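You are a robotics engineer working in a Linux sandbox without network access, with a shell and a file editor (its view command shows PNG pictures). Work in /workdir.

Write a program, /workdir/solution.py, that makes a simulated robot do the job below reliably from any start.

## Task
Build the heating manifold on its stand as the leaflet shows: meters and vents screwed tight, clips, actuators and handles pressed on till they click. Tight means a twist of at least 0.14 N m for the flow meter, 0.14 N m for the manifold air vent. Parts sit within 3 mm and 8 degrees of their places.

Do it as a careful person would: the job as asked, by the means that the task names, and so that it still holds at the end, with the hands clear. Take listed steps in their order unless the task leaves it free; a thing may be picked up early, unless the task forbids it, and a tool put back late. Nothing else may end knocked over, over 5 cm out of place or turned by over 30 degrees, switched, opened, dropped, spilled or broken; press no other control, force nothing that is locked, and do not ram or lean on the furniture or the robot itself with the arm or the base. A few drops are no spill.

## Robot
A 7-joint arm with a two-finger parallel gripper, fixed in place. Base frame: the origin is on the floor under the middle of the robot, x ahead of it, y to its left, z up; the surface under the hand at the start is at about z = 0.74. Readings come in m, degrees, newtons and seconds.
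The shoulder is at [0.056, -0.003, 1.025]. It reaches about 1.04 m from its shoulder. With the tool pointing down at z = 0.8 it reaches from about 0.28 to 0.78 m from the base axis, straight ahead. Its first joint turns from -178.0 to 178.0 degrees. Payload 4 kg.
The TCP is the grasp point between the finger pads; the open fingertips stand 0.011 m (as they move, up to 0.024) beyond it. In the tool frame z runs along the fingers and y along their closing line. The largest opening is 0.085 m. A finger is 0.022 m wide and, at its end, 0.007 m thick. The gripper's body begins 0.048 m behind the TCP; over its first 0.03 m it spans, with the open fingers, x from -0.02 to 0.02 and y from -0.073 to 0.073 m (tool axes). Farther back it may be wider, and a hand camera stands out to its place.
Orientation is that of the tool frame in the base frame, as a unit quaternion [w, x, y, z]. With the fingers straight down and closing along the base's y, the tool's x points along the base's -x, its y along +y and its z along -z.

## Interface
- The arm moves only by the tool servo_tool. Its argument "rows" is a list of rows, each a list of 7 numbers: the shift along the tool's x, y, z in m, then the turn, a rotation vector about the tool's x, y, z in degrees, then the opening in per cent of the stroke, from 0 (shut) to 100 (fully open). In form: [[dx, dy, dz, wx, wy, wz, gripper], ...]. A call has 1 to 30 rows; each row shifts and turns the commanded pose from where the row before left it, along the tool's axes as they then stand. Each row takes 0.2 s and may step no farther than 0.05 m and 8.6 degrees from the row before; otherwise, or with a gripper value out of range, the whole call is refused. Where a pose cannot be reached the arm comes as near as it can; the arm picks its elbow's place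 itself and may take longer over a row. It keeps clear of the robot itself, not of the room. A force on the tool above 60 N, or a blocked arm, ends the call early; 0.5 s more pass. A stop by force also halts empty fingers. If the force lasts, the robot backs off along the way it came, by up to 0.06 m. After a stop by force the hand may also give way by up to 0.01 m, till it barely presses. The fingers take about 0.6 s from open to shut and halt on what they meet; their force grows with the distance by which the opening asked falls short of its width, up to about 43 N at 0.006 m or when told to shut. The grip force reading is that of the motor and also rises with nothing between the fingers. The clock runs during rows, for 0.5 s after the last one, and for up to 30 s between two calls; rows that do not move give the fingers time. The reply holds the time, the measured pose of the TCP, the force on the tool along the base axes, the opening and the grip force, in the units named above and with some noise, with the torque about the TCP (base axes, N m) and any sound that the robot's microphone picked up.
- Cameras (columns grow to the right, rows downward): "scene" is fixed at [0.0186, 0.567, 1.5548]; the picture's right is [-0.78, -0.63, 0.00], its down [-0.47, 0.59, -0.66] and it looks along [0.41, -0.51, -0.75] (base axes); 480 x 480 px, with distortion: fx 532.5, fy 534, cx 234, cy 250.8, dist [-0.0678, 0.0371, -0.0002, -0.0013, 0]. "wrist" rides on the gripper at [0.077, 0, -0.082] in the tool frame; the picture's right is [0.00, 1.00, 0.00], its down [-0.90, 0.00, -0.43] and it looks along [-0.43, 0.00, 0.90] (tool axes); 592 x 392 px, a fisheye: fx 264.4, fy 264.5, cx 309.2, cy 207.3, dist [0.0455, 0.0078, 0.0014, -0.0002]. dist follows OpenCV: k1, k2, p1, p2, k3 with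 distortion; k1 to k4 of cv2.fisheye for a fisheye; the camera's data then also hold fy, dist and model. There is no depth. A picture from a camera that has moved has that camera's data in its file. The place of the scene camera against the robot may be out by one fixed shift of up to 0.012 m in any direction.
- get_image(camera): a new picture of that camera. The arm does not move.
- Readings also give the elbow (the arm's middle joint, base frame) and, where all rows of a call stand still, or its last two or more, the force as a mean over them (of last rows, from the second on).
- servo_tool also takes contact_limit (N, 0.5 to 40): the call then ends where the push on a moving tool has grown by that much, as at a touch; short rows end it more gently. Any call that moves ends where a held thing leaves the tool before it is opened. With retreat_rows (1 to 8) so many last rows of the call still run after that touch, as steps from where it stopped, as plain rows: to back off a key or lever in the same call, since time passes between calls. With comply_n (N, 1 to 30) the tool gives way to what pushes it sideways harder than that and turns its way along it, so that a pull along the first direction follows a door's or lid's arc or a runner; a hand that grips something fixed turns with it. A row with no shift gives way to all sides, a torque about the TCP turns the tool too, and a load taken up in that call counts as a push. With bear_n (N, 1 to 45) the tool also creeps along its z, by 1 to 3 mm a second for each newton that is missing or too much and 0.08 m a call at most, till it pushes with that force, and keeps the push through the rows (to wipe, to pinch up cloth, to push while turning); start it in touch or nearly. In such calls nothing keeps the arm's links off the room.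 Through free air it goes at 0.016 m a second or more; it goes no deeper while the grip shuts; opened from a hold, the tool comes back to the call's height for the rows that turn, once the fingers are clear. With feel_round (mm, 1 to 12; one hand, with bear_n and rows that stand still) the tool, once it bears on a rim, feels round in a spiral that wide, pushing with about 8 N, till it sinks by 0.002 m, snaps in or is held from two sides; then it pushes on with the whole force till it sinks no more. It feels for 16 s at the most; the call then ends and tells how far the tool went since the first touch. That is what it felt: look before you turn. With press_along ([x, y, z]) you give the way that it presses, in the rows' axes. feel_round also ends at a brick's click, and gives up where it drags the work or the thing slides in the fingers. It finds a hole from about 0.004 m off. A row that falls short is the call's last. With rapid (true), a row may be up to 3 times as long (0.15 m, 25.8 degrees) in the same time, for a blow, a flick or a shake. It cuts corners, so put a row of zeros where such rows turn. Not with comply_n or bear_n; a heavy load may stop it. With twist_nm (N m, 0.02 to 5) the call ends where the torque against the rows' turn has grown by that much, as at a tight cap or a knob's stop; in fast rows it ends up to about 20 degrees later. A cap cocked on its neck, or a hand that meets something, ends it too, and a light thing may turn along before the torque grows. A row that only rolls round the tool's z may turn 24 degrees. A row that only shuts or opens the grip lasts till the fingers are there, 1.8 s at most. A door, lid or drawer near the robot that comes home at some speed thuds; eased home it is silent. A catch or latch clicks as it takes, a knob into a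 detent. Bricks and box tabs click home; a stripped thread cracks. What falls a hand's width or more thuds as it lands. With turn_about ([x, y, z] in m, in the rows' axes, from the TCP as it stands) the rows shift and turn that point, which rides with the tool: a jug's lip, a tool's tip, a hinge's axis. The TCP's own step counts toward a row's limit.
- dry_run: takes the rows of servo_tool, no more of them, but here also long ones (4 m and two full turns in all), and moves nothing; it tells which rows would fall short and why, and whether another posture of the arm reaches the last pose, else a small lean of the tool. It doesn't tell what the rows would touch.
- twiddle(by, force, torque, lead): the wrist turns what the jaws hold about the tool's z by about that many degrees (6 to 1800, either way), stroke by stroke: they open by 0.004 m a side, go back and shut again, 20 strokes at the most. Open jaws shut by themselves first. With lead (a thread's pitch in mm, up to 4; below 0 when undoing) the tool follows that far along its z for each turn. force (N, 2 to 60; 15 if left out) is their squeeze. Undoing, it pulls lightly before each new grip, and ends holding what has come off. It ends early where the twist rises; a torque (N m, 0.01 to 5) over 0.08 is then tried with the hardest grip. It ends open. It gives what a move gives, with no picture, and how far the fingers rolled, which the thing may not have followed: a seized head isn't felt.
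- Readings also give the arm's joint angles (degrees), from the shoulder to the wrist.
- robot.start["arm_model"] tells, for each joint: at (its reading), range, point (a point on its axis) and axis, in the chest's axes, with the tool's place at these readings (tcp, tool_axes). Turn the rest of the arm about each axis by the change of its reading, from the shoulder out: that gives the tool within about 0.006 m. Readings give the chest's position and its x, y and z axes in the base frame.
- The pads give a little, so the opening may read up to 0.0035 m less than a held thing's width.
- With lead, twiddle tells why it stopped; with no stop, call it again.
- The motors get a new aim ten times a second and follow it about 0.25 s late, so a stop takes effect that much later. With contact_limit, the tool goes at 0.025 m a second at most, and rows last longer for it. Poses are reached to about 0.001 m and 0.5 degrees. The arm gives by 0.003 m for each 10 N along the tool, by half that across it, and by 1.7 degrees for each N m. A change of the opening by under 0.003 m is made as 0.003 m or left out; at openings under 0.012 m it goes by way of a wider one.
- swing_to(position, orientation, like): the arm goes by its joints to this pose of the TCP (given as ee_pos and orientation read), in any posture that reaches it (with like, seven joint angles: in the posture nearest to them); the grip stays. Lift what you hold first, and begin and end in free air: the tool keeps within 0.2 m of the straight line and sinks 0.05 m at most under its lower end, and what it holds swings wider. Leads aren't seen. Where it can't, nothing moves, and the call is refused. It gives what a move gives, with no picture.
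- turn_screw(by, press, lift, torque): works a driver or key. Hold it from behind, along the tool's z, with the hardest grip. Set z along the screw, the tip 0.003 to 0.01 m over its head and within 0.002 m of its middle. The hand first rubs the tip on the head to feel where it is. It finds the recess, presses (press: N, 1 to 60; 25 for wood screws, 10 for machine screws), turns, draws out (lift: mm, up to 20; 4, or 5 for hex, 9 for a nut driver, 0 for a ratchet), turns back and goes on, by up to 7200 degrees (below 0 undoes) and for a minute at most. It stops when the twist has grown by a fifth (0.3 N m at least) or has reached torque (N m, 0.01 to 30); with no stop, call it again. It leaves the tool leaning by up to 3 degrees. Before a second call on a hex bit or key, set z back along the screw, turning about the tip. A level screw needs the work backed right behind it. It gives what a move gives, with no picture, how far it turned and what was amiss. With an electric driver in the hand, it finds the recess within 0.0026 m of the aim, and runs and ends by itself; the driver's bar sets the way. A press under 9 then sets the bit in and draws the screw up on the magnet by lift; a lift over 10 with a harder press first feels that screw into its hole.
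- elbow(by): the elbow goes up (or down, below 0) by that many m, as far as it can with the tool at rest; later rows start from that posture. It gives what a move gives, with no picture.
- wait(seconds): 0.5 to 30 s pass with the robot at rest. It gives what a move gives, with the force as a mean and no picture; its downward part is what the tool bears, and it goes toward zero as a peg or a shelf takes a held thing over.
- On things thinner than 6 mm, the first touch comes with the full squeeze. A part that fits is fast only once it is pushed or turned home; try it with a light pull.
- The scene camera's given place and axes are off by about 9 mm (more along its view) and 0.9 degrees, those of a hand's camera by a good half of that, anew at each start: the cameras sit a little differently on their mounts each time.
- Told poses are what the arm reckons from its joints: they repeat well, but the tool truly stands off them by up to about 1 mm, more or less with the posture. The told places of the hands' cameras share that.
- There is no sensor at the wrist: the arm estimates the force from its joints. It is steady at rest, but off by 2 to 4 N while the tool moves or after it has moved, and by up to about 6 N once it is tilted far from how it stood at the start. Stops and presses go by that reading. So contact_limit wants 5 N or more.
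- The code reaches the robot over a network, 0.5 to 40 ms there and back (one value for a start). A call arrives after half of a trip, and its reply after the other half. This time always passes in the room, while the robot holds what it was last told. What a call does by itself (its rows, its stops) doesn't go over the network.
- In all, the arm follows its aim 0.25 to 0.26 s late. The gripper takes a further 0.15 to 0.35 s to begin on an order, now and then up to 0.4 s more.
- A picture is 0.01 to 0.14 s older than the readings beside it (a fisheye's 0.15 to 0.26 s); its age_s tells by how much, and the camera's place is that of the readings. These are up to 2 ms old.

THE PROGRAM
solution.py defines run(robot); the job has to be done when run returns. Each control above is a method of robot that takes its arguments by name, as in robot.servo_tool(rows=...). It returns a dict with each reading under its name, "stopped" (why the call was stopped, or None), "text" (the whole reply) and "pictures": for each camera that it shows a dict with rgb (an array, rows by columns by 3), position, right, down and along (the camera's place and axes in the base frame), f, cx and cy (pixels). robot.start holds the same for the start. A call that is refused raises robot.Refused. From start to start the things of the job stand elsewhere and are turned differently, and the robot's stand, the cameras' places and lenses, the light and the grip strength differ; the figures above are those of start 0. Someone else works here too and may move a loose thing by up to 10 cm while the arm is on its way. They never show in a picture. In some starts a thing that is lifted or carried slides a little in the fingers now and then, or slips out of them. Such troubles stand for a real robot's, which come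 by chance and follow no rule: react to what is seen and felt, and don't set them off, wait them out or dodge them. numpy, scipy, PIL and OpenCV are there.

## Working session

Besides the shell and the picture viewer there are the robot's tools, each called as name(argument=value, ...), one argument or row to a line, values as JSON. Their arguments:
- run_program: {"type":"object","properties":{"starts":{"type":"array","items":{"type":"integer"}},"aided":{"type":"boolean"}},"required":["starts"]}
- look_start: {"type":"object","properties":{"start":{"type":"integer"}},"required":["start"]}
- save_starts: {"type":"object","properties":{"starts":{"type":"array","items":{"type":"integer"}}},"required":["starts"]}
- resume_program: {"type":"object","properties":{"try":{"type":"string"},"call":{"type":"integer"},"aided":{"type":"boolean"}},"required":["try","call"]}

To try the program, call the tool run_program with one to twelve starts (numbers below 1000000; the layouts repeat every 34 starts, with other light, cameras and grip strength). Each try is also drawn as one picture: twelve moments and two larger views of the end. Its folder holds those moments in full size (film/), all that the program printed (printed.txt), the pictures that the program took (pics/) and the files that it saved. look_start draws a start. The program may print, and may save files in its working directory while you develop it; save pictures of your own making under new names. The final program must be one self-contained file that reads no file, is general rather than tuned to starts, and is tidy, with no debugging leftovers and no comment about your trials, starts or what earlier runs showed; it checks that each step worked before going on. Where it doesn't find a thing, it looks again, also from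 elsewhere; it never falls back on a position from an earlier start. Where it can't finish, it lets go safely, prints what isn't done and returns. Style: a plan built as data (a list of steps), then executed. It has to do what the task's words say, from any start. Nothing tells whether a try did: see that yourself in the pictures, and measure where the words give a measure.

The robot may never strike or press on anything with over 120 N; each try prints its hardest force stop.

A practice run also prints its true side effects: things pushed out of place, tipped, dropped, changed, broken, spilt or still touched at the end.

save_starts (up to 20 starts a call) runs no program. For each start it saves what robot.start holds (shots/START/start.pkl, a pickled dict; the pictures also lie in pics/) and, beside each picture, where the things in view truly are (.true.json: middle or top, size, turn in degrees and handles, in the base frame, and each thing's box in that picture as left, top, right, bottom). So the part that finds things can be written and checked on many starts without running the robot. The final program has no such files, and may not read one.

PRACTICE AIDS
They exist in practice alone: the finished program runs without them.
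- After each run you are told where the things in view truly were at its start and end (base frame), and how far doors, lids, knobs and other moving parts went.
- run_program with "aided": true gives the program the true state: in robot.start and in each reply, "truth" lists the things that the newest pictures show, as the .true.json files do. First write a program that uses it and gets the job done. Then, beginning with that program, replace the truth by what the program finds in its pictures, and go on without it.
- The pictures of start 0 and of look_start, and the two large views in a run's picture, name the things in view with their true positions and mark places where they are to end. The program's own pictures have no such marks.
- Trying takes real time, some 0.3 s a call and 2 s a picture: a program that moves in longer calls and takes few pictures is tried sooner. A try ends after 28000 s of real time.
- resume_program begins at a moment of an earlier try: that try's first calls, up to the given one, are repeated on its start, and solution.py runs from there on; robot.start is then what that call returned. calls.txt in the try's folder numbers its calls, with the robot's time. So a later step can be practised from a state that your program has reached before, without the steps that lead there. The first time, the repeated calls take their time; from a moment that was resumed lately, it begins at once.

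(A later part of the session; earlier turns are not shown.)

```bash
cd /workdir && cat src/g_scene.py; cat src/h_hand.py
```

```text
# ---------------------------------------------------------------- keeping track of the bench

SIGHT = unit((-0.2, 0, 1))
UNSURVEYED = Shape([box("vague", (0, 1200), 1000, (0, 130))]), shift(z=BENCH)


def grid_on(T, x, y):
    return apply(T, np.stack(np.meshgrid(np.arange(*x, 0.004), np.arange(*y, 0.004), [0], indexing="ij"), -1)[:, :, 0])


def viewpoints(place, distance, terrain, joints, earlier, rolls):
    """Tool poses and joint angles for a clear look at a place, unlike the earlier views (also in roll), the best first."""
    tools = pose(place) @ ATTITUDES @ pose(-SIGHT * distance - CAMERA[:3, 3])
    q, cost = postures(tools)
    cost = cost + np.abs(q - joints).sum(-1) / 250
    q, cost = q[np.arange(len(q)), cost.argmin(1)], cost.min(1)
    back = -tools[:, :3, :3] @ SIGHT
    line = place + Z * 0.01 + back[:, None] * np.linspace(0.04, distance, 40)[:, None]
    cost += 6 * (1 - back[:, 2]) + sum(2 * (line[..., 2] < terrain.under(line, margin)).any(1) for margin in (2, 14))
    for view in earlier:
        to = view.eye - place
        cost += 4 * np.exp((back @ unit(to) - 1) / 0.1) * (np.linalg.norm(to) < distance * 1.4)
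        cost += rolls * np.exp((tools[:, :3, 0] @ view.tool[:3, 0] - 1) / 0.4)
    k = np.argsort(cost)[:np.isfinite(cost).sum()]
    fingers, body = hand_points(0, 0)
    if len(k):
        k = k[(terrain.gap(tools[k], np.vstack([fingers[::12], body[::5]]), 24) > 0.025) & terrain.arm_clear(q[k])]
    return zip(tools[k[:3]], q[k[:3]])


class Scene:
    """What lies where, as far as the hand's camera has shown."""

    def __init__(self, arm):
        self.arm, self.mount, self.stand = arm, CAMERA, None
        self.things, self.unknown, self.terrains = [], [UNSURVEYED], {}
        self.mishaps = []                   # tool poses at which something went wrong
        self.misses, self.phantoms = [], []
        self.enough = {}                    # how sure a find must be, for kinds that have been hard to find

    def all(self, kind):
        return [thing for thing in self.things if thing.kind is kind]

    def missing(self):
        return [kind for kind in (*BARS.values(), *FITTINGS, *SMALL_PARTS) if len(self.all(kind)) < kind.count]

    def bodies(self, *without):
        return [thing.body for thing in self.things if thing not in without]

    def terrain(self, *without):
        bodies = self.bodies(*without) + self.unknown
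        key = tuple((shape, T.tobytes()) for shape, T in bodies)
        if key not in self.terrains:
            self.terrains = {**dict(list(self.terrains.items())[-2:]), key: Terrain(bodies, self.mishaps)}
        return self.terrains[key]

    def forget(self, thing):
        self.things = [other for other in self.things if other is not thing]

    def missed(self, thing):
        """The fingers have closed on nothing. The second time at one place, what shows there is taken for a phantom."""
        if any(overlap(thing, other) for other in self.misses):
            self.forget(thing)
            self.phantoms.append(thing)
        self.misses.append(Thing(thing.kind, thing.T))

    def view(self):
        self.arm.read(self.arm.robot.wait(seconds=0.5))
        picture = self.arm.robot.get_image(camera="wrist")["pictures"]["wrist"]
        return View(picture, self.arm.tool[:3, 3], self.arm.width, self.mount)

    def study(self, view):
        return Study(view, self.bodies(), self.stand and self.stand.T)

    def look_at(self, place, distance, earlier=(), rolls=0):
        """Take the empty hand to where it sees a place well. Returns a list of one view, or of none."""
        if self.arm.opening:
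            self.arm.jaws(0)
        terrain = self.terrain()
        for farther in (1, 1.25, 1.55):
            for tool, joints in viewpoints(place, distance * farther, terrain, self.arm.joints, earlier, rolls):
                with contextlib.suppress(Setback):
                    self.arm.travel(terrain, tool, joints)
                    return [self.view()]
        return []

    def look_round(self, place, distance, count, earlier=(), rolls=0):
        views = []
        for _ in range(count):
            views += self.look_at(place, distance, [*earlier, *views], rolls)
        return views

    def find_stand(self):
        """Sweep the bench for the stand, then use it to learn how the camera sits on the hand."""
        views = []
        for reach, azimuths in ((0.46, (0, -24, -48, 24, 48)), (0.58, (72, 36, 0, -36, -72)), (0.4, (-84, -12, 12, 84))):
            for azimuth in azimuths:
                views += self.look_at(apply(turn(Z, azimuth), (reach, 0, BENCH)) + SHOULDER * X, 0.37)
            studies = [Study(view, []) for view in views]
            found = find(STAND, 1, studies, grid_on(shift(z=BENCH), (0.1, 0.9), (-0.7, 0.7)), Terrain([]), [])
            log('STAND', [round(f.sure, 2) for f in found])  # DBG
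            if found and found[0].sure > GONE:
                break
        else:
            raise Setback("the stand is not found")
        T = found[0].T if found[0].T[:3, 1] @ (found[0].centre - SHOULDER) > 0 else found[0].T @ turn(Z, 180)
        self.stand = Thing(STAND, T, loose=False)
        self.things = [self.stand, Thing(LEAFLET_ROOM, T @ at(10, 180), loose=False)]
        near = [study.view for study in clearest(studies, STAND.shape, self.stand.centre, 3)]
        self.mount, _ = calibrate([self.stand], near, self.mount)
        close = self.look_round(self.stand.centre, 0.25, 6, rolls=3)
        self.mount, support = calibrate([self.stand], near + close, self.mount)
        log('CALIB', round(support, 2), np.round((self.mount - CAMERA)[:3, 3] / MM, 1), np.round(self.stand.T[:3, 3] / MM, 1), round(heading(self.stand.T[:3, 0]), 2))  # DBG
        for view in views:
            view.set_mount(self.mount)
        return views + close

    def bench_grid(self):
        return grid_on(self.stand.T, (-0.62, 0.62), (-0.28, 0.34))

    def sweep(self):
        """Views of the whole bench."""
        views = []
        for y, xs in ((-0.17, (-0.44, -0.22, 0, 0.22, 0.44)), (0.12, (0.44, 0.22, 0, -0.22, -0.44))):
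            for x in xs:
                views += self.look_at(apply(self.stand.T, (x, y, 0)), 0.31)
        return views

    def survey(self):
        """Find the stand, the leaflet and all that lies about."""
        studies, (room,) = [self.study(view) for view in self.find_stand() + self.sweep()], self.all(LEAFLET_ROOM)
        found = find(LEAFLET, 1, studies, self.bench_grid(), Terrain([]), self.bodies(room))
        log('LEAF', [(round(f.sure, 2), np.round((inverse(self.stand.T) @ f.T)[:2, 3] / MM)) for f in found])  # DBG
        if found and found[0].sure > SURE:
            room.T = found[0].T
        self.take_stock(studies, self.bench_grid(), 3)

    def find_missing(self, studies, grid):
        """Add the things that are found. Returns what calls for a closer look."""
        doubts = []
        for kind in self.missing():
            count = kind.count - len(self.all(kind))
            beneath = [thing.body for thing in self.things if kind.grips and (
                thing.kind in (STAND, *FITTINGS) or not thing.loose and grid[0, 0, 2] > BENCH + 0.03)]
            found = find(kind, count, studies, grid, Terrain(beneath), self.bodies())
            taken = self.phantoms + [thing for thing in self.things if thing.kind is kind or thing.kind.grips and thing.loose]
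            found = [thing for thing in found if not any(overlap(thing, other) for other in taken)]
            good = [thing for thing in found[:count] if thing.sure > self.enough.get(kind, SURE)]
            self.things += good
            doubts += [thing for thing in good if thing.sure < PLAIN and kind.grips]
            doubts += [thing for thing in found[len(good):count + 1] if thing.sure > (0.08 if len(good) < count else SURE)]
            log('  FIND', kind.name, count, [(round(f.sure, 2), *np.int32(np.round(f.centre / MM)).tolist()) for f in found[:count + 1]])  # DBG
        return doubts

    def take_stock(self, studies, grid, rounds):
        """Find what is missing, with closer looks at what is in doubt."""
        for left in range(rounds, 0, -1):
            doubts = self.find_missing(studies, grid)
            self.unknown = []
            if not doubts or left == 1:
                return
            for thing in sorted(doubts, key=lambda thing: heading(thing.centre - SHOULDER)):
                distance = 0.17 + thing.kind.shape.radius
                studies = studies + [self.study(view) for view in self.look_at(thing.centre, distance, [s.view for s in studies])]
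            for thing in doubts:
                self.forget(thing)

    def rejudged(self, thing, studies):
        bodies = self.bodies(thing)
        return either_way(thing.kind, thing.T, [study.expecting(bodies) for study in studies], bodies)

    def recheck(self, studies, place, wanted=None):
        """Refit the loose things round a place, and forget those that are gone. Returns whether all are still there."""
        count = len(self.things)
        near = [thing for thing in self.things if thing.loose and np.linalg.norm(thing.centre - place) < 0.13 + thing.kind.shape.radius]
        for thing in sorted(near, key=lambda thing: -thing.kind.shape.radius):
            now = self.rejudged(thing, studies)
            keep('recheck', thing.kind.name, now.T, now.sure, now.seen, thing is wanted, self.mount)  # DBG
            log('  recheck', thing.kind.name, '*' * (thing is wanted), round(now.sure, 2), round(now.seen, 2), np.round((now.centre - thing.centre) / MM, 1))  # DBG
            if now.sure < 0.75 * self.enough.get(thing.kind, SURE) if thing is wanted else now.sure < GONE and now.seen > 0.7 * len(studies):
                self.forget(thing)
            elif thing is wanted or now.sure > PLAIN and now.seen > 1.4:
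                thing.T = now.T
        return len(self.things) == count

    def examine(self, place, wanted=None, size=0.03):
        """Look at a place from two sides, and bring the knowledge of it up to date."""
        studies = [self.study(view) for view in self.look_round(place, 0.16 + size, 2)]
        complete = self.recheck(studies, place, wanted)
        grid = grid_on(shift(*place[:2], BENCH), (-0.2, 0.2), (-0.2, 0.2))
        self.take_stock(studies, grid, 1 if complete and wanted else 3)

    def search_bench(self):
        """Look over the whole bench anew for what is missing or has been moved."""
        studies = [self.study(view) for view in self.sweep()]
        for thing in [thing for thing in self.things if thing.loose]:
            if self.rejudged(thing, studies).sure < SURE:
                self.forget(thing)
        self.take_stock(studies, self.bench_grid(), 3)

    def search_manifold(self, kind, seats):
        """Look for a part that may have fallen onto one of its seats, onto the stand's board or onto a bar."""
        views, count = [], len(self.all(kind))
        for x in (-0.08, 0.08):
            views += self.look_round(apply(self.stand.T, (x, 0, 0.05)), 0.24, 3, views)
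        studies = [self.study(view) for view in views]
        seated = max((self.rejudged(seat, studies) for seat in seats if seat.kind is kind), key=lambda thing: thing.sure, default=None)
        log('  seated?', kind.name, seated and round(seated.sure, 2))  # DBG
        if seated and seated.sure > SURE and not any(overlap(seated, thing) for thing in self.phantoms + self.all(kind)):
            self.things.append(seated)
        bars = [thing for thing in self.things if thing.kind in BARS.values() and not thing.loose]
        for grid in [grid_on(self.stand.T, (-0.3, 0.3), (-0.28, 0.25))] + [
                grid_on(bar.T @ at(z=20), (-0.18, 0.17), (-0.04, 0.04)) for bar in bars]:
            if len(self.all(kind)) == count:
                self.take_stock(studies, grid, 3)

    def search_for(self, kind, place, seats):
        """Look for a part that has fallen at a place, in ever wider rounds."""
        count = len(self.all(kind))
        searches = [lambda: self.examine(place, size=0.1), lambda: self.search_manifold(kind, seats), self.search_bench]
        for i in (1, 0, 2) if np.linalg.norm((place - self.stand.centre)[:2]) < 0.2 else (0, 2, 1):
            if len(self.all(kind)) == count:
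                searches[i]()
        log('  searched', kind.name, [np.round(apply(inverse(self.stand.T), t.centre) / MM).tolist() + [round(angle(t.T[:3, 2], Z))] for t in self.all(kind)[count:]])  # DBG

    def measure_manifold(self):
        """Fit the stand, the bars and the camera's place on the hand together, on close views from all round."""
        parts, views = [thing for thing in self.things if not thing.loose and thing.kind in (STAND, *BARS.values())], []
        for x in (-0.09, 0.09):
            views += self.look_round(apply(self.stand.T, (x, 0, 0.11)), 0.18, 3, views, rolls=3)
        before = [thing.T for thing in parts]  # DBG
        self.mount, support = calibrate(parts, views, self.mount)
        log('CALIB', round(support, 2), np.round((self.mount - CAMERA)[:3, 3] / MM, 1), [(np.round((inverse(b) @ t.T)[:3, 3] / MM, 1), round(heading((inverse(b) @ t.T)[:3, 0]), 2)) for b, t in zip(before, parts)])  # DBG

    def refitted(self, base, view, load):
        """The pose of what a load is about to be set on, as it shows from the hand's present posture."""
        bodies = self.bodies(base) + [(load.thing.kind.shape, view.tool @ load.H)]
        T, support = fit(*base.body, [view], (0.5, 0.5, 0, 0, 0, 0.1), hiding(bodies), (5, 3))
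        log('  refit', base.kind.name, round(support, 2), np.round((T - base.T)[:3, 3] / MM, 1), round(heading((inverse(base.T) @ T)[:3, 0]), 2))  # DBG
        return T if support > 0.25 else base.T


# ---------------------------------------------------------------- picking up and setting down

HOVER = 0.05
TIGHT = 0.2


class Stuck(Setback):
    """A part stays where it is under a light pull."""


class Load:
    """What the fingers hold, with its pose H in the tool frame. Where its edges showed as it was gripped tells how it slides."""

    def __init__(self, thing, width, H, view, bodies):
        self.thing, self.width, shape = thing, width, thing.kind.shape
        others = [*bodies, *((fingers, view.tool) for fingers in finger_shapes(round(view.width / MM)))]
        if lean_of(view.tool) < 15:
            H = self.as_seen(H, view, lambda _: others)
        points, pixels, normals, change, _ = outline(shape, view.tool @ H, view, others, 1.5)
        offsets, scores = edge_profiles(view, pixels, normals, 0 * change, 2.5)
        plain = scores[:, 0] > 0.15
        self.points, self.normals = apply(inverse(view.tool @ H), points[plain]), normals[plain]
        self.H, self.bias, self.down = H, normals[plain] * offsets[plain, :1], -view.tool[2, :3]

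    def as_seen(self, H, view, others):
        """H, or where the picture plainly shows the thing to stand along the pads."""
        def tried(offset, play):
            T = view.tool @ at(offset) @ H
            return fit(self.thing.kind.shape, T, [view], (play, 0.35, 0, 0, 0, 0), others, (5, 3), view.tool[:3, :3])

        T, support = max((tried(offset, 0.35) for offset in (0, -3, 3, -6, 6)), key=lambda result: result[1])
        log('  grip', self.thing.kind.name, round(tried(0, 0)[1], 2), round(support, 2), round((inverse(view.tool) @ T - H)[0, 3] / MM, 1)) if support > tried(0, 0)[1] + 0.1 else 0  # DBG
        return shift((inverse(view.tool) @ T - H)[0, 3]) @ H if support > tried(0, 0)[1] + 0.2 else H

    def traced(self, view, H, play):
        """The pose near H in which the edges show again, and the share of them that do. play: how unsure H is."""
        pads, gone = Z * fingertip(self.width) * 0.7, np.zeros(3)
        stiffness = len(self.points) / 40 / (play * np.array([MM, MM, np.radians(2)])) ** 2
        for reach in (5, 3):
            points = apply(view.tool @ H, self.points)
            pixels = view.project(points)
            gain = np.stack([((view.project(points + e * 1e-4) - pixels) * self.normals).sum(1) / 1e-4 for e in view.tool[:3, :3].T], 1)
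            J = np.c_[gain[:, 0], gain[:, 2], np.cross(apply(H, self.points) - pads, gain)[:, 1]]
            profiles = edge_profiles(view, pixels + self.bias, self.normals, np.zeros((len(points), 3)), reach)
            x, support = agree(J, *profiles, stiffness, -gone, reach / 2)
            H, gone = nudged(H, np.array([x[0], 0, x[1], 0, x[2], 0]), pads), gone + x
        return H, float(support.mean())

    def follow(self, view):
        """Bring the pose up to date, if the picture plainly shows that the load has slid down or turned."""
        if len(self.points) < 20:
            return
        pads, down = Z * fingertip(self.width) * 0.7, -view.tool[2, :3]
        slides = [unit(way * (1, 0, 1)) * MM * length for way in (down, self.down) for length in (0, 2.5, 5, 7.5, 10)]
        before, best = self.H, self.traced(view, self.H, 0.1)[1] + 0.05
        still = best - 0.05  # DBG
        for slide, swing in itertools.product(np.unique(np.round(slides, 4), axis=0), (0, -8, 8, -16, 16)):
            H, support = self.traced(view, nudged(before, np.r_[slide, Y * np.radians(swing)], pads), 0.7)
            support -= 0.006 * (np.linalg.norm(slide) / MM + abs(swing))
            if support > best:
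                self.H, best = H, support
        self.down = down
        kind = self.thing.kind  # DBG
        log('  inhand', kind.name, len(self.points), round(still, 2), *([] if self.H is before else ['SLID', round(best, 2), np.round((apply(self.H @ inverse(before), pads) - pads) / MM, 1), np.round(Rotation.from_matrix((self.H @ inverse(before))[:3, :3]).as_rotvec(degrees=True)[1], 1)]))  # DBG
        keep('inhand', kind.name, before, self.H, self.width)  # DBG


class Hand:
    def __init__(self, arm, scene):
        self.arm, self.scene, self.load = arm, scene, None

    def reach_round(self, thing, grasp):
        """Bring the open fingers round a thing, after a last look at it."""
        arm, scene = self.arm, self.scene
        arm.travel(scene.terrain(), shift(z=HOVER) @ thing.T @ grasp.G, grasp.joints)
        arm.jaws(grasp.opening)
        now = scene.rejudged(thing, [scene.study(scene.view())])
        moved = np.linalg.norm(apply(now.T, grasp.G[:3, 3]) - apply(thing.T, grasp.G[:3, 3]))
        log('  hover', thing.kind.name, round(now.sure, 2), round(now.seen, 2), np.round((now.centre - thing.centre) / MM, 1), round(angle(now.T[:3, 0], thing.T[:3, 0]), 1))  # DBG
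        if now.sure < GONE / 2 and now.seen > 0.3 or now.sure > GONE and moved > 6 * MM:
            raise Setback(f"the {thing.kind.name} is not where it was")
        if now.sure > GONE:
            thing.T = now.T
        goal = thing.T @ grasp.G
        arm.settle(shift(z=0.03) @ goal)
        if arm.lower(0.03) and arm.tool[2, 3] > goal[2, 3] + 3 * MM:
            raise Setback("the fingers meet something")
        arm.hold()

    def pick(self, thing, grasp):
        arm = self.arm
        self.reach_round(thing, grasp)
        x, _, z = (inverse(arm.tool) @ thing.T @ grasp.G)[:3, 3]
        arm.jaws(0)
        arm.hold(2)
        if not -5 * MM < arm.width - grasp.width < 3 * MM:
            if arm.width < 3 * MM:
                self.scene.missed(thing)
            arm.jaws(grasp.opening)
            raise Setback(f"the fingers did not close well on the {thing.kind.name}")
        self.load = Load(thing, grasp.width, shift(x, 0, z) @ inverse(grasp.G), self.scene.view(), self.scene.bodies(thing))
        keep('grip', thing.kind.name, self.load.H, self.scene.mount)  # DBG
        arm.load = apply(self.load.H, thing.kind.shape.skin(10))
        self.scene.forget(thing)
        if arm.move(shift(z=0.015) @ arm.aim, 0.005, contact_limit=20) and not self.slipped():
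            self.let_go(thing.T)
            raise Stuck(f"the {thing.kind.name} is stuck")
        self.check_load()
        arm.rise(0.04)
        self.check_load()

    def slipped(self):
        return self.arm.width < self.load.width - 7 * MM

    def check_load(self):
        if self.slipped():
            raise Setback(f"the {self.load.thing.kind.name} has slipped out")

    def look_at_load(self):
        """See how the load sits between the fingers now. Returns the view."""
        view = self.scene.view()
        self.check_load()
        self.load.follow(view)
        self.arm.load = apply(self.load.H, self.load.thing.kind.shape.skin(10))
        return view

    def carry(self, T, joints, height):
        """Take the load to a height over a pose. Returns a view from there."""
        self.arm.travel(self.scene.terrain(), shift(z=height + 0.01) @ T @ inverse(self.load.H), joints)
        return self.look_at_load()

    def lower_to(self, T, height, beyond):
        """Lower the load from a height over a pose till it bears, or that far beyond. Returns how far over the pose it stays."""
        goal = T @ inverse(self.load.H)
        width = self.load.width
        if np.isinf(self.scene.terrain().strain((shift(z=3 * MM) @ goal)[None], width, width + PLAY)[0][0]):
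            raise Setback("the hand has no room there, as it now holds the part")
        self.arm.settle(shift(z=height) @ goal)
        touched = self.arm.lower(height + beyond)
        self.arm.hold(3)
        self.check_load()
        log('  set', self.load.thing.kind.name, touched, np.round((self.arm.tool - goal)[:3, 3] / MM, 1), self.arm.force, self.arm.heard)  # DBG
        return self.arm.tool[2, 3] - goal[2, 3]

    def let_go(self, T):
        """Leave the load in a pose, and lift the hand off it."""
        thing = self.load.thing
        self.arm.jaws(self.load.width + PLAY * 1.4)
        self.arm.hold(2)
        thing.T, self.load, self.arm.load = T, None, NO_LOAD
        self.scene.things.append(thing)
        self.arm.rise(0.06, 0.012)

    def put_down(self, T, joints):
        self.carry(T, joints, 0.025)
        if self.lower_to(T, 0.02, 0.012) > 8 * MM:
            raise Setback("something is in the way on the bench")
        self.let_go(T)

    def shift_thing(self, thing, move):
        self.pick(thing, move.grasp)
        self.put_down(move.T, move.joints)

    def push(self, thing, tool, joints, way):
        """Slide a thing along with the shut fingertips."""
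        arm = self.arm
        arm.jaws(0)
        self.scene.mishaps.append(tool)
        arm.travel(self.scene.terrain(), shift(z=HOVER) @ tool, joints)
        arm.settle(shift(z=0.025) @ tool)
        if not arm.lower(0.025) or arm.tool[2, 3] < tool[2, 3] + 2 * MM:
            arm.move(pose(way + unit(way) * 5 * MM + Z * MM) @ arm.aim, 0.004, contact_limit=12)
            thing.T = pose((arm.tool - tool)[:3, 3] * (1, 1, 0) - unit(way) * 5 * MM) @ thing.T
            arm.move(pose(-unit(way) * 3 * MM) @ arm.aim)
        arm.rise(0.06, 0.01)

    def feel_in(self):
        """Let the load feel round for its hole. Returns how far it sank."""
        arm, before = self.arm, self.arm.tool[2, 3]
        arm.hold(10, bear_n=8, feel_round=3, press_along=(-arm.tool[2, :3]).tolist())
        arm.aim = arm.tool
        arm.hold(2)
        return before - arm.tool[2, 3]

    def press(self, thing):
        """Press a part down with the shut fingertips, harder and harder, till it clicks."""
        arm, rolls = self.arm, (90, 270) if thing.kind in HANDLES.values() else (0, 90, 180, 270)
        top = apply(thing.T, Z * (1 - thing.kind.shape.cast(Z, -Z[None])[0][0])) + Z * fingertip(0)
        tools = np.array([pose(top) @ turn(Z, heading(thing.T[:3, 0]) + roll) @ DOWN for roll in rolls])
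        cost, joints = self.scene.terrain(thing).strain(shift(z=3 * MM) @ tools, 0, 0)
        k = (cost + np.abs(joints - arm.joints).sum(1) / 400).argmin()
        if np.isinf(cost[k]):
            raise Setback(f"no room to press the {thing.kind.name}")
        arm.jaws(0)
        arm.travel(self.scene.terrain(), shift(z=0.025) @ tools[k], joints[k])
        arm.settle(shift(z=0.015) @ tools[k])
        arm.lower(0.018, 6)
        for force in range(15, 46, 6):
            if "snap" not in arm.heard:
                arm.hold(8, bear_n=force)
        log('  press', thing.kind.name, np.round((arm.tool - tools[k])[:3, 3] / MM, 1), arm.force, arm.heard)  # DBG
        arm.rise(0.06)
        if "snap" not in arm.heard:
            raise Setback(f"the {thing.kind.name} does not click")

    def screw(self, thing):
        """Turn a part in from above till the twist tells that it is tight."""
        arm, terrain = self.arm, self.scene.terrain(thing)
        ways = grasps(thing, terrain, lean=0)
        tight = [np.isinf(terrain.strain(np.array([thing.T @ at(z=-5) @ way.G @ turn(Z, roll) for roll in (-45, -20, 20, 45)]),
                                         way.width, way.width + 0.01)[0]).sum() for way in ways]
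        if not ways:
            raise Setback(f"no room to turn the {thing.kind.name}")
        self.reach_round(thing, ways[np.argmin(tight)])
        z = arm.tool[2, 3]  # DBG
        for _ in range(4):
            stopped = arm.order(arm.robot.twiddle, by=1080, force=15, torque=TIGHT, lead=1.5)["stopped"]
            if stopped:
                break
        log('  screw', thing.kind.name, min(tight), stopped, round((arm.tool[2, 3] - z) / MM, 1), arm.heard)  # DBG
        arm.aim, arm.opening = arm.tool, arm.width
        arm.rise(0.06, 0.012)
        if "torque asked" not in (stopped or ""):
            raise Setback(f"the {thing.kind.name} does not get tight")

    def lay_down(self):
        """Leave the load on a free spot of the bench, in whichever rest the present grip allows."""
        scene, load = self.scene, self.load
        self.look_at_load()
        held = [Grasp(inverse(load.H), load.width, 0, joints=self.arm.joints)]
        moves_by_drop = (move_aside(load.thing, at(z=drop) @ scene.stand.T, scene.terrain(), held) for drop in (0, 3, 7, 15))
        move = next(filter(None, moves_by_drop), None)
        if move is None:
            raise Setback(f"no place to lay the {load.thing.kind.name} down")
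        self.put_down(move.T, move.joints)

    def back_off(self):
        self.arm.aim = self.arm.tool
        if self.arm.tool[2, 3] < self.scene.terrain().under(self.arm.tool[:3, 3], 44) + 0.07:
            self.arm.rise(0.05, 0.01)

    def stand_clear(self):
        self.scene.look_at(self.scene.stand.centre, 0.4)

    def recover(self, seats):
        """After a setback: rise clear, lay down what the fingers still hold, or look for it, also on the seats."""
        arm, scene = self.arm, self.scene
        for _ in range(3):
            if not (self.load and self.slipped()):
                scene.mishaps += [arm.bound_for, arm.tool]
            self.back_off()
            if self.load and not self.slipped():
                with contextlib.suppress(Setback):
                    self.lay_down()
            if not self.load:
                return
            if self.slipped():
                break
        else:
            arm.lower(arm.tool[2, 3] - BENCH)
            if not self.slipped():
                return self.let_go(arm.tool @ self.load.H)
            self.back_off()
        kind, self.load, arm.load = self.load.thing.kind, None, NO_LOAD
        scene.search_for(kind, np.r_[arm.tool[:2, 3], BENCH], seats)
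```

```bash
cd /workdir && cat src/i_job.py; cat dev/proxy.py dev/mk.sh dev/lq.sh
```

```text
# ---------------------------------------------------------------- the job

@dataclass(eq=False)
class Step:
    """One part to mount: on what and where, from how high it is lowered and how high it may then stand (mm), how it is fixed."""
    kind: Kind
    on: Kind
    place: np.ndarray
    lead_in: float
    proud: float
    fix: object = None


PLAN = [
    [Step(BARS[c], STAND, at(0, BAR_Y[c], BAR_Z[c]), 45, 4) for c in BARS],
    [Step(CLIP, bar, at(x, 0, -11) @ turn(Z, 90), 38, 5, Hand.press) for bar in BARS.values() for x in (-SADDLE_X, SADDLE_X)],
    [Step(HANDLES[c], BARS[c], at(STEM_X, 0, 23), 18, 6, Hand.press) for c in BARS],
    [Step(METER, BARS["red"], at(x, 0, 16), 22, 8, Hand.screw) for x in PORTS_X],
    [Step(RING, BARS["red"], at(x, 0, 40), 48, 4) for x in PORTS_X],
    [Step(VENT, bar, at(VENT_X, 0, 16), 22, 8, Hand.screw) for bar in BARS.values()],
    [Step(ACTUATOR, BARS["blue"], at(x, 0, 19), 18, 5, Hand.press) for x in PORTS_X],
]
STEPS = [step for stage in PLAN for step in stage]
TRIES = 6


class Job:
    def __init__(self, robot):
        self.arm = Arm(robot)
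        self.scene = Scene(self.arm)
        self.hand = Hand(self.arm, self.scene)
        self.done = {}

    def base(self, step):
        return next((thing for thing in self.scene.all(step.on) if not thing.loose), None)

    def seat(self, step):
        base = self.base(step)
        return (base.T if base else self.seat(next(other for other in STEPS if other.kind is step.on))) @ step.place

    def free_seats(self):
        return [Thing(step.kind, self.seat(step)) for step in STEPS if step not in self.done and self.base(step)]

    def loose(self, *kinds):
        return [thing for thing in self.scene.things if thing.loose and thing.kind in kinds]

    def terrain_when_built(self, thing):
        return Terrain(self.scene.bodies(thing) + [(step.kind.shape, self.seat(step)) for step in STEPS], self.scene.mishaps)

    def put_aside(self, thing):
        """Take a part to a free spot. Returns whether that could be done."""
        scene = self.scene
        for looked in (False, True):
            thing.T, terrain = levelled(thing.kind, thing.T), scene.terrain(thing)
            move = thing in scene.things and move_aside(thing, scene.stand.T, self.terrain_when_built(thing), terrain=terrain)
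            if not move or np.abs(move.T - thing.T)[:3, 3].max() < 0.03:
                return False
            if not looked:
                scene.examine(thing.centre, thing)
        log('ASIDE', thing.kind.name, np.round(thing.centre / MM), np.round(move.T[:3, 3] / MM))  # DBG
        self.hand.shift_thing(thing, move)
        return True

    def clear_room(self):
        """Move the parts that the manifold would shut in."""
        for thing in self.loose(*SMALL_PARTS):
            if np.linalg.norm(thing.centre - self.scene.stand.centre) < 0.3:
                thing.T = levelled(thing.kind, thing.T)
                now, later = (min([g.cost for g in grasps(thing, terrain, thing.T, most=2)], default=np.inf)
                              for terrain in (self.scene.terrain(thing), self.terrain_when_built(thing)))
                log('  room', thing.kind.name, np.round((inverse(self.scene.stand.T) @ thing.T)[:3, 3] / MM), round(now, 1), round(later, 1))  # DBG
                if later > now + 2.5:
                    self.put_aside(thing)

    def next_move(self, step, thing):
        """The next move of a part toward its seat, and whether it ends there."""
        thing.T, seat, terrain = levelled(thing.kind, thing.T), self.seat(step), self.scene.terrain(thing)
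        move = move_to_seat(thing, seat, terrain)
        if move or step.on is STAND:
            return move, True
        return move_toward_seat(thing, seat, self.scene.stand.T, terrain), False

    def push_aside(self, thing):
        """Push a part to where it lies more handily. Returns whether that could be done."""
        scene, thing.tries = self.scene, 0
        push = thing.kind in SMALL_PARTS and way_to_push(thing, scene.stand.T, scene.terrain(thing), scene.terrain())
        if push:
            log('PUSH', thing.kind.name, np.round(thing.centre / MM), np.round(push[2] / MM), int(lean_of(push[0])))  # DBG
            self.hand.push(thing, *push)
        return bool(push)

    def make_room(self, thing):
        """Move a thing that can't be taken as it lies, or one next to it. Returns whether that could be done."""
        near = [other for other in self.loose(*SMALL_PARTS) if np.linalg.norm(other.centre - thing.centre) < 0.1]
        near.sort(key=lambda other: np.linalg.norm(other.centre - thing.centre))
        return any(map(self.put_aside, near)) or any(map(self.push_aside, near))

    def choose(self, step):
        """A part for the step that can be picked up, after a close look at it."""
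        scene, seat = self.scene, self.seat(step)
        for _ in range(6):
            if not self.loose(step.kind):
                scene.search_for(step.kind, np.r_[seat[:2, 3], BENCH], self.free_seats())
            parts = sorted(self.loose(step.kind), key=lambda thing: np.linalg.norm(thing.centre - seat[:3, 3]))
            if not parts:
                scene.enough[step.kind] = 0.65 * scene.enough.get(step.kind, SURE)
                raise Setback(f"no {step.kind.name} is found")
            thing = next((thing for thing in parts if self.next_move(step, thing)[0]), parts[0])
            scene.examine(thing.centre, thing, thing.kind.shape.radius)
            if thing not in scene.things or thing.tries >= 2 and self.push_aside(thing):
                continue
            if self.next_move(step, thing)[0]:
                thing.tries += 1
                return thing
            if not self.make_room(thing):
                break
        raise Setback(f"no {step.kind.name} can be picked up")

    def set_on(self, step, thing):
        """Fetch a part and leave it on its seat."""
        scene, hand = self.scene, self.hand
        others = Terrain([other.body for other in scene.things if other.loose and other is not thing])
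        if others.gap(self.seat(step)[None], step.kind.shape.skin(6), 2)[0] < MM:
            raise Setback(f"the place of the {step.kind.name} is not free")
        for _ in range(4):
            move, last = self.next_move(step, thing)
            if move is None:
                break
            log('MOVE', thing.kind.name, last, 'cost %.1f' % move.cost, 'lean', int(lean_of(thing.T @ move.grasp.G)), int(lean_of(move.T @ move.grasp.G)), 'w', move.grasp.width, np.round(thing.centre / MM), np.round(move.T[:3, 3] / MM))  # DBG
            if last:
                hand.pick(thing, move.grasp)
                return self.fit_on(step, move)
            hand.shift_thing(thing, move)
        raise Setback(f"the {step.kind.name} can't be brought to its place")

    def fit_on(self, step, move):
        """Lower the part in the hand onto its seat, aiming anew if it does not go on."""
        hand, spin, height = self.hand, inverse(self.seat(step)) @ move.T, step.lead_in * MM
        for again in range(3):
            view = hand.carry(self.seat(step) @ spin, move.joints, height)
            seat, self.arm.heard = self.scene.refitted(self.base(step), view, hand.load) @ step.place @ spin, ""
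            over = hand.lower_to(seat, height, 0.008)
            if over > step.proud * MM and again and step.on is not STAND:
                over -= hand.feel_in()
                log('  felt', round(over / MM, 1))  # DBG
            if -6 * MM < over < step.proud * MM:
                return hand.let_go(shift(z=max(over, 0)) @ seat)
            self.arm.rise(height - over + 0.01, 0.01)
        raise Setback(f"the {step.kind.name} does not go on")

    def mount(self, step):
        """Set a part on and fix it. Till it is fixed it counts as loose, so that a new try takes it off again."""
        if self.base(step) is None:
            raise Setback(f"the {step.on.name} is not in place")
        thing = self.choose(step)
        try:
            self.set_on(step, thing)
        except Stuck:
            if np.linalg.norm(thing.centre - apply(self.seat(step), step.kind.shape.centre)) > step.proud * MM:
                raise
            self.arm.heard = "snap"         # it has taken hold on its seat already
        if step.fix:
            step.fix(self.hand, thing)
        thing.T, thing.loose = shift(z=(self.seat(step) - thing.T)[2, 3]) @ thing.T, False
        self.done[step] = thing
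        self.scene.view()  # DBG
        log('DONE', step.kind.name, STEPS.index(step), 'resume', self.arm.robot.n - 1)  # DBG
        keep('scene', [(x.kind.name, x.kind.shape.radius, x.T, x.loose) for x in self.scene.things], self.scene.mount, {STEPS.index(s): self.scene.things.index(self.done[s]) for s in self.done}, self.arm.robot.n - 1)  # DBG

    def attempt(self, action, *arguments):
        try:
            action(*arguments)
        except (Setback, ValueError, IndexError) as setback:
            print("Setback:", setback)
            log('SETBACK', setback, '' if isinstance(setback, Setback) else 'BUG ' + __import__('traceback').format_exc())  # DBG
            with contextlib.suppress(Setback):
                self.hand.recover(self.free_seats())

    def build(self):
        if not resumed(self):  # DBG
            self.scene.survey()
            self.attempt(self.clear_room)
        for stage in PLAN:
            for step, _ in itertools.product(stage * 2, range(TRIES)):
                if step not in self.done:
                    self.attempt(self.mount, step)
            if any(step not in self.done for step in stage):
                return
            if stage is PLAN[0] and not RESUME[1] > 1:
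                self.scene.measure_manifold()
                if self.scene.missing():
                    self.scene.search_bench()
                self.attempt(self.clear_room)


def run(robot):
    robot = Proxy(robot)  # DBG
    job = Job(robot)
    try:
        job.build()
        job.hand.stand_clear()
    except Setback as setback:
        print("Given up:", setback)
    left = [step.kind.name for step in STEPS if step not in job.done]
    print("Not done: " + ", ".join(left) if left else "The manifold is built.")

import pickle
STD=('time_s','ee_pos','orientation','contact_force','moment','gripper_width','gripper_force','joint angles','elbow','chest position','chest axes','mean force',"joints allow a turn about the tool's z of",'stops so far','truth')
LOG=open('log.txt','w')
import time
T0=time.time()
def log(*a): print(*a,*(['wall %d cpu %d'%(time.time()-T0,time.process_time())] if str(a[0]) in('DONE','LEAF','CALIB') else []),file=LOG,flush=True)
KEEP=open('keep.pkl','wb'); NPIC=[0]
def keep(*a): pickle.dump((NPIC[0]-1,)+a,KEEP); KEEP.flush()
class Proxy:
    def __init__(s,robot): s.r=robot; s.start=robot.start; s.Refused=robot.Refused; s.n=0; s.last=robot.start; s.D=[]; s.f=open('pics.pkl','wb')
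    def __getattr__(s,name):
        def call(**kw):
            import sys
            f=sys._getframe(1); names=[]
            while f and len(names)<5:
                if f.f_code.co_name not in ('rows','call','<lambda>','<genexpr>'): names.append(f.f_code.co_name)
                f=f.f_back
            who='<'.join(n for n in names[:3])
            try: r=getattr(s.r,name)(**kw)
            except s.Refused as e: log('REFUSED',name,who,e,s.last['joint angles'],s.last['ee_pos'],{k:np.round(v,3).tolist() for k,v in kw.items() if k!='rows'}); raise
            s.n+=1
            if name=='get_image':
                pickle.dump(dict(tag=who,pic=r['pictures'][kw['camera']],p=np.array(s.last['ee_pos']),w=s.last['gripper_width'],n=s.n,truth=r.get('truth')),s.f); s.f.flush(); s.D.append(0); NPIC[0]+=1
                log(s.n,'PIC',len(s.D)-1,who); return r
            s.last=r
            ex=[l for l in r['text'].split('\n') if l.split(':')[0] not in STD]
            if name!='wait' or ex: log(s.n,name[:5],who,r['time_s'],np.round(np.array(r['ee_pos'])*1000,1),'F',r['contact_force'],*(['q',np.int32(np.round(r['joint angles'])).tolist()] if name=='swing_to' else []),'w',r['gripper_width'],r['gripper_force'],*['%s=%s'%x for x in kw.items() if x[0] in('bear_n','feel_round','by')],*[e.replace('the force on the tool changed by as much as was asked','TOUCH').split('; the commanded pose now')[0][:330] for e in ex])
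            return r
        return call

RESUME=('',-1)
def resumed(job):
    if not RESUME[0]: return False
    import glob
    f=open(sorted(glob.glob('/workdir/runs/'+RESUME[0]+'*'))[0]+'/keep.pkl','rb')
    while True:
        rec=pickle.load(f)
        if rec[1]=='scene' and len(rec[4])==RESUME[1]: break
    kinds=[STAND,LEAFLET_ROOM,*BARS.values(),*FITTINGS,*SMALL_PARTS]; sc=job.scene; sc.unknown=[]; sc.mount=rec[3]
    sc.things=[Thing(min([k for k in kinds if k.name==n],key=lambda k:abs(k.shape.radius-r)),T,loose=l) for n,r,T,l in rec[2]]; sc.stand=sc.things[0]
    job.done={STEPS[i]:sc.things[j] for i,j in rec[4].items()}; job.arm.robot.n=rec[5]
    return True
#!/bin/bash
# mk.sh [devfile] | mk.sh RUNPREFIX NDONE
cd /workdir
if [ -n "$2" ]; then cat src/[a-z]_*.py dev/proxy.py > solution.py; echo "RESUME=('$1',$2)" >> solution.py
else cat src/[a-z]_*.py dev/proxy.py ${1:+dev/$1.py} > solution.py; fi
(cd tmp; python3 -c "import sys; sys.path.insert(0,'..'); import solution")
#!/bin/bash
# short log: lq.sh [runprefix] [extra grep -v args]
R=$(ls -d /workdir/runs/${1}* | head -1); shift
grep -v -e " swing " -e " servo " -e " wait " -e "PIC" -e "recheck [^*]*$" -e "^  room " -e " twidd " "$@" $R/log.txt | cut -c1-170
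```

```bash
cd /workdir && dev/lq.sh 032_start4 -e inhand -e FIND -e "  set " -e refit -e "  press" | awk '/DONE saddle clip 5/{p=1} p' | head -90
```

```text
DONE saddle clip 5 resume 729 wall 994 cpu 114
  recheck blue handle * 1.22 2.24 [ 0.   0.1 -0. ]
MOVE blue handle False cost 3.3 lean 44 45 w 0.05 [601.  46. 748.] [570.  74. 740.]
  hover blue handle 0.93 1.05 [-0.3 -0.   0. ] 0.8
MOVE blue handle True cost 0.4 lean 0 0 w 0.05 [570.  74. 750.] [248. 504. 830.]
  hover blue handle 1.14 1.04 [ 0.2 -0.1 -0. ] 0.0
DONE blue handle 6 resume 804 wall 1079 cpu 117
  recheck red handle * 1.28 2.26 [ 0.2 -0.1  0. ]
MOVE red handle False cost 0.7 lean 0 0 w 0.05 [557. -14. 748.] [565.  26. 747.]
  hover red handle 0.81 1.17 [-0.9  0.3  0. ] 0.1
MOVE red handle False cost 2.4 lean 49 40 w 0.05 [570.  17. 747.] [570.  17. 740.]
  hover red handle 1.08 1.07 [-0.4 -0.3  0. ] 0.0
MOVE red handle True cost 0.5 lean 0 0 w 0.05 [570.  17. 750.] [312. 569. 885.]
  hover red handle 1.12 1.03 [ 1.4  0.5 -0. ] 0.7
DONE red handle 7 resume 912 wall 1198 cpu 122
  recheck flow meter * 1.52 2.12 [ 0.6 -0.  -0. ]
MOVE flow meter False cost 0.9 lean 1 1 w 0.014400000000000001 [131. 541. 751.] [-22. 568. 755.]
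  hover flow meter 1.1 1.09 [ 0.1 -0.3 -0. ] 0.2
  grip flow meter 0.36 0.46 -1.0
MOVE flow meter True cost 3.2 lean 41 55 w 0.014400000000000001 [  6. 584. 751.] [369. 510. 878.]
  hover flow meter 0.33 1.0 [ 1.   1.1 -0. ] 0.5
  hover flow meter 0.11 0.91 [-0.5  0.7 -0. ] 0.0
  screw flow meter 0 the twist at the wrist rose to the torque asked for -3.5 
DONE flow meter 8 resume 985 wall 1363 cpu 127
  recheck flow meter * 1.38 2.06 [-0.5 -0.5 -0. ]
MOVE flow meter True cost 2.5 lean 41 55 w 0.014400000000000001 [515. 244. 751.] [404. 475. 878.]
  hover flow meter 1.34 0.99 [-0.  -0.8 -0. ] 0.3
  felt 4.9
  hover flow meter 0.16 0.88 [-0.2  0.4 -0. ] 0.0
  screw flow meter 0 the twist at the wrist rose to the torque asked for -4.7 
DONE flow meter 9 resume 1047 wall 1487 cpu 129
  recheck flow meter * 1.23 2.11 [-0.9 -0.1  0. ]
MOVE flow meter False cost 2.8 lean 38 38 w 0.014400000000000001 [286. 750. 751.] [ 33. 600. 755.]
  hover flow meter 0.6 1.0 [-0.4  0.1  0. ] 0.0
MOVE flow meter True cost 3.7 lean 41 55 w 0.014400000000000001 [  6. 584. 751.] [439. 439. 878.]
  hover flow meter 0.48 0.99 [-0.4  0.3  0. ] 0.3
  hover flow meter 0.0 0.9 [-0.2  0.9  0. ] 0.0
SETBACK the flow meter is not where it was 
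  recheck flow meter * 0.04 1.55 [-0.2  0.4  0.4]
  seated? flow meter 0.0
  searched flow meter []
SETBACK no flow meter is found 
  seated? flow meter 0.0
  searched flow meter []
SETBACK no flow meter is found 
  seated? flow meter 0.0
  searched flow meter []
SETBACK no flow meter is found 
  seated? flow meter 0.0
  searched flow meter []
SETBACK no flow meter is found 
  seated? flow meter 0.0
  searched flow meter []
SETBACK no flow meter is found 
  seated? flow meter 0.0
  searched flow meter [[-111.0, 42.0, 115.0, 88]]
  recheck flow meter * 0.03 0.08 [0. 0. 0.]
  seated? flow meter 0.13
  searched flow meter []
SETBACK no flow meter is found 
  seated? flow meter 0.0
  searched flow meter [[-116.0, 46.0, 109.0, 80]]
  recheck flow meter * 0.0 0.04 [0. 0. 0.]
  seated? flow meter 0.18
  searched flow meter []
SETBACK no flow meter is found 
  seated? flow meter 0.0
  searched flow meter []
SETBACK no flow meter is found 
  seated? flow meter 0.0
  searched flow meter []
SETBACK no flow meter is found 
  seated? flow meter 0.0
  searched flow meter []
SETBACK no flow meter is found 
  seated? flow meter 0.0
  searched flow meter [[-109.0, 45.0, 43.0, 5]]
  recheck flow meter * 0.0 0.98 [-2.2 -3.7 -0. ]
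  seated? flow meter 0.0
  searched flow meter []
SETBACK no flow meter is found 
```

```bash
cd /workdir && for s in 0 1 2 4 5 6 7 8 9; do echo "== $s"; grep -c . runs/032_start$s/log.txt; grep -h "SETBACK" runs/032_start$s/log.txt | sort | uniq -c; grep DONE runs/032_start$s/log.txt | tail -1; done
```

```text
== 0
1756
      6 SETBACK no return bar can be picked up 
      1 SETBACK the air vent is not where it was 
      1 SETBACK the fingers did not close well on the lock ring 
      1 SETBACK the flow meter is not where it was 
DONE actuator 18 resume 1624 wall 2271 cpu 148
== 1
1613
DONE actuator 18 resume 1496 wall 2118 cpu 130
== 2
1772
      1 SETBACK the actuator has slipped out 
      1 SETBACK the air vent has slipped out 
      1 SETBACK the air vent is not where it was 
      1 SETBACK the blue handle has slipped out 
      1 SETBACK the fingers did not close well on the lock ring 
DONE actuator 18 resume 1650 wall 2353 cpu 148
== 4
1957
     11 SETBACK no flow meter is found 
      1 SETBACK the flow meter is not where it was 
DONE flow meter 9 resume 1047 wall 1487 cpu 129
== 5
1675
      2 SETBACK the air vent is not where it was 
      1 SETBACK the held thing left the tool; the commanded pose is now the measured one 
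DONE actuator 18 resume 1562 wall 2226 cpu 150
== 6
2202
     12 SETBACK no saddle clip can be picked up 
      3 SETBACK the held thing left the tool; the commanded pose is now the measured one 
DONE saddle clip 4 resume 617 wall 824 cpu 92
== 7
1375
      6 SETBACK no return bar can be picked up 
      2 SETBACK no saddle clip can be picked up 
      2 SETBACK no saddle clip is found 
      1 SETBACK the held thing left the tool; the commanded pose is now the measured one 
      1 SETBACK the return bar has slipped out 
      8 SETBACK the saddle clip is not where it was 
DONE saddle clip 4 resume 710 wall 1062 cpu 151
== 8
1095
     12 SETBACK no flow meter can be picked up 
      1 SETBACK the flow meter is not where it was 
DONE flow meter 9 resume 923 wall 1258 cpu 98
== 9
1548
DONE actuator 18 resume 1443 wall 2091 cpu 132
```

```bash
cd /workdir && cat dev/sh.py; cat dev/off.py; grep -n -B12 -A22 "SETBACK the flow meter is not where" runs/032_start4/log.txt | grep -e PIC -e hover -e recheck -e SETB | cut -c1-150
```

```text
import pickle,sys,glob
sys.path.insert(0,'/workdir')
from dev.tools import sheet
def load(run):
    D=[]; f=open(run+'/pics.pkl','rb')
    while True:
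        try: D.append(pickle.load(f))
        except Exception: return D
if __name__=='__main__':
    a=sys.argv[1:]; run=sorted(glob.glob('/workdir/runs/*'))[-1]
    if a and '_' in a[0]: run=sorted(glob.glob('/workdir/runs/'+a.pop(0)+'*'))[0]
    full=a and a[0]=='f' and a.pop(0)
    D=load(run); k=[int(x) for x in a] or range(len(D))
    sheet([D[i]['pic']['rgb'] if full else D[i]['pic']['rgb'][60:380,130:490] for i in k],3 if full else 4,labels=['%d %s'%(i,D[i]['tag'][5:]) for i in k],scale=0.9 if full else 1)
import sys; sys.path.insert(0,'/workdir')
from dev.lib import *
from dev.sh import load
import dev.lib as L
def log(*a): print(*a)
L.log=log
def rundir(p): return sorted(glob.glob('/workdir/runs/'+p+'*'))[0]
def offline(p,n=None):
    r=rundir(p); D=load(r)[:n]; m,F=pickle.load(open(r+'/found.pkl','rb'))
    sc=Scene(None); sc.mount=m; sc.stand=Thing(STAND,F[0][2],loose=False); sc.things=[sc.stand,Thing(LEAFLET_ROOM,sc.stand.T@at(10,180),loose=False)]
    return sc,[View(d['pic'],d['p'],d['w'],m) for d in D],F
def kept(p):
    K=[]; f=open(rundir(p)+'/keep.pkl','rb')
    while True:
        try: K.append(pickle.load(f))
        except Exception: return K
KINDS=[STAND,LEAFLET_ROOM,*BARS.values(),*FITTINGS,*SMALL_PARTS]
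def kind_of(name,radius=None): return min([k for k in KINDS if k.name==name],key=lambda k:abs(k.shape.radius-(radius or 0)))
def job_at(rec):
    job=Job.__new__(Job); job.scene=sc=Scene(None); sc.unknown=[]; sc.mount=rec[3]
    sc.things=[Thing(kind_of(n,r),T,loose=l) for n,r,T,l in rec[2]]; sc.stand=sc.things[0]; return job
if __name__=='__main__':
    sc,V,F=offline(sys.argv[1],21); sc.find_stand=lambda:V; sc.sweep=lambda:[]; sc.look_at=lambda *a:[]
    ts=sc.take_stock; sc.take_stock=lambda s,g,r: ts(s,g,1)
    t=time.time(); sc.survey(); print(time.time()-t)
    t=time.time(); te=sc.terrain(); print('terrain',time.time()-t)
    for m in (2,4,8,14,24,44,60): t=time.time(); te.under(np.zeros((1,3)),m); print(m,round(time.time()-t,3),end=' ')
1209-1126 PIC 166 view<reach_round<screw
1210-  hover flow meter 0.0 0.9 [-0.2  0.9  0. ] 0.0
1211:SETBACK the flow meter is not where it was 
1215-1131 PIC 167 view<look_at<look_round
1217-1134 PIC 168 view<look_at<look_round
1218-  recheck flow meter * 0.04 1.55 [-0.2  0.4  0.4]
1221-1137 PIC 169 view<look_at<look_round
1223-1140 PIC 170 view<look_at<look_round
1225-1143 PIC 171 view<look_at<look_round
1230-1149 PIC 172 view<look_at<look_round
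1232-1152 PIC 173 view<look_at<look_round
```

```bash
cd /workdir && for s in 0 1 2 4 5 6 7 8 9; do echo "== $s"; grep -h -e "hover" -e "  screw" -e SETBACK runs/032_start$s/log.txt | grep -B1 -e "  screw" -e "not where" | grep -v "^--" | grep -v "  screw" | cut -c1-100; done
```

```text
== 0
  hover flow meter 0.0 0.91 [-0.  -0.4 -0. ] 0.0
SETBACK the flow meter is not where it was 
  hover flow meter 0.26 0.91 [-0.4 -0.4 -0. ] 0.0
  hover flow meter 0.85 0.89 [-0.   0.3 -0. ] 0.0
  hover flow meter 0.77 0.9 [ 0.6  0.2 -0. ] 0.0
  hover air vent 0.0 0.95 [ 0.2 -1.1  0. ] 1.4
SETBACK the air vent is not where it was 
  hover air vent 0.42 0.98 [ 0.8 -0.6  0. ] 0.0
  hover air vent 0.27 0.98 [-0.8 -0.6  0. ] 0.0
== 1
  hover flow meter 0.85 0.87 [ 0.3  0.3 -0. ] 0.0
  hover flow meter 0.18 0.88 [ 0.5  0.1 -0. ] 0.0
  hover flow meter 0.4 0.88 [ 0.1 -0.3 -0. ] 0.0
  hover air vent 0.49 0.98 [ 0.  -0.5  0. ] 0.0
  hover air vent 0.59 0.98 [-0.6 -0.4  0. ] 0.0
== 2
  hover flow meter 0.53 0.9 [-0.   0.4 -0. ] 0.0
  hover flow meter 0.11 0.89 [ 0.6 -0.3 -0. ] 0.0
  hover flow meter 0.58 0.86 [ 0.1 -0.1 -0. ] 0.0
  hover air vent 0.0 0.97 [-0.5 -0.2  0. ] 0.0
SETBACK the air vent is not where it was 
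  hover air vent 0.66 0.99 [0.3 0.  0. ] 0.0
  hover air vent 0.38 0.97 [-0.4 -0.6  0. ] 0.0
== 4
  hover flow meter 0.11 0.91 [-0.5  0.7 -0. ] 0.0
  hover flow meter 0.16 0.88 [-0.2  0.4 -0. ] 0.0
  hover flow meter 0.0 0.9 [-0.2  0.9  0. ] 0.0
SETBACK the flow meter is not where it was 
== 5
  hover flow meter 0.86 0.91 [-0.5 -0.  -0. ] 0.0
  hover flow meter 0.24 0.9 [-0.5  0.7  0. ] 0.0
  hover flow meter 0.34 0.89 [0.3 0.9 0. ] 0.0
  hover air vent 0.0 0.97 [0.3 0.  0. ] 0.0
SETBACK the air vent is not where it was 
  hover air vent 0.87 0.96 [-0.  -0.2  0. ] 0.0
  hover air vent 0.0 0.98 [ 0.8 -0.1  0. ] 0.0
SETBACK the air vent is not where it was 
  hover air vent 0.77 0.96 [-0.3 -0.2  0. ] 0.0
== 6
== 7
  hover saddle clip 0.0 0.81 [ 3.9  0.6 -0. ] 4.1
SETBACK the saddle clip is not where it was 
  hover saddle clip 0.0 0.81 [ 2.6  0.9 -0. ] 4.2
SETBACK the saddle clip is not where it was 
  hover saddle clip 0.0 0.79 [ 2.9 -0.2 -0. ] 3.3
SETBACK the saddle clip is not where it was 
  hover saddle clip 0.0 0.86 [ 1.8  0.2 -0. ] 2.1
SETBACK the saddle clip is not where it was 
  hover saddle clip 0.0 0.87 [ 1.6 -0.5 -0. ] 2.3
SETBACK the saddle clip is not where it was 
  hover saddle clip 0.0 0.86 [ 1.7 -0.1 -0. ] 2.0
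SETBACK the saddle clip is not where it was 
  hover saddle clip 0.0 0.86 [ 1.9 -0.9 -0. ] 2.2
SETBACK the saddle clip is not where it was 
  hover saddle clip 0.0 0.86 [ 2.  -0.8 -0. ] 1.9
SETBACK the saddle clip is not where it was 
== 8
  hover flow meter 0.0 0.9 [-0.4 -0.2 -0. ] 0.0
SETBACK the flow meter is not where it was 
  hover flow meter 0.78 0.88 [ 0.3 -0.1 -0. ] 0.0
  hover flow meter 0.67 0.88 [-0.3  0.2 -0. ] 0.0
== 9
  hover flow meter 0.61 0.92 [ 0.1 -0.4  0. ] 0.0
  hover flow meter 0.23 0.89 [ 0.3  0.1 -0. ] 0.0
  hover flow meter 0.34 0.87 [ 0.  -0.2 -0. ] 0.0
  hover air vent 0.47 0.99 [ 0.2 -0.3  0. ] 0.0
  hover air vent 0.74 0.98 [-0.   0.2  0. ] 0.0
```

```bash
cd /workdir && ./py dev/sh.py 032_start4 f 166 167 168 169 170 171
```

```text
(no output)
```

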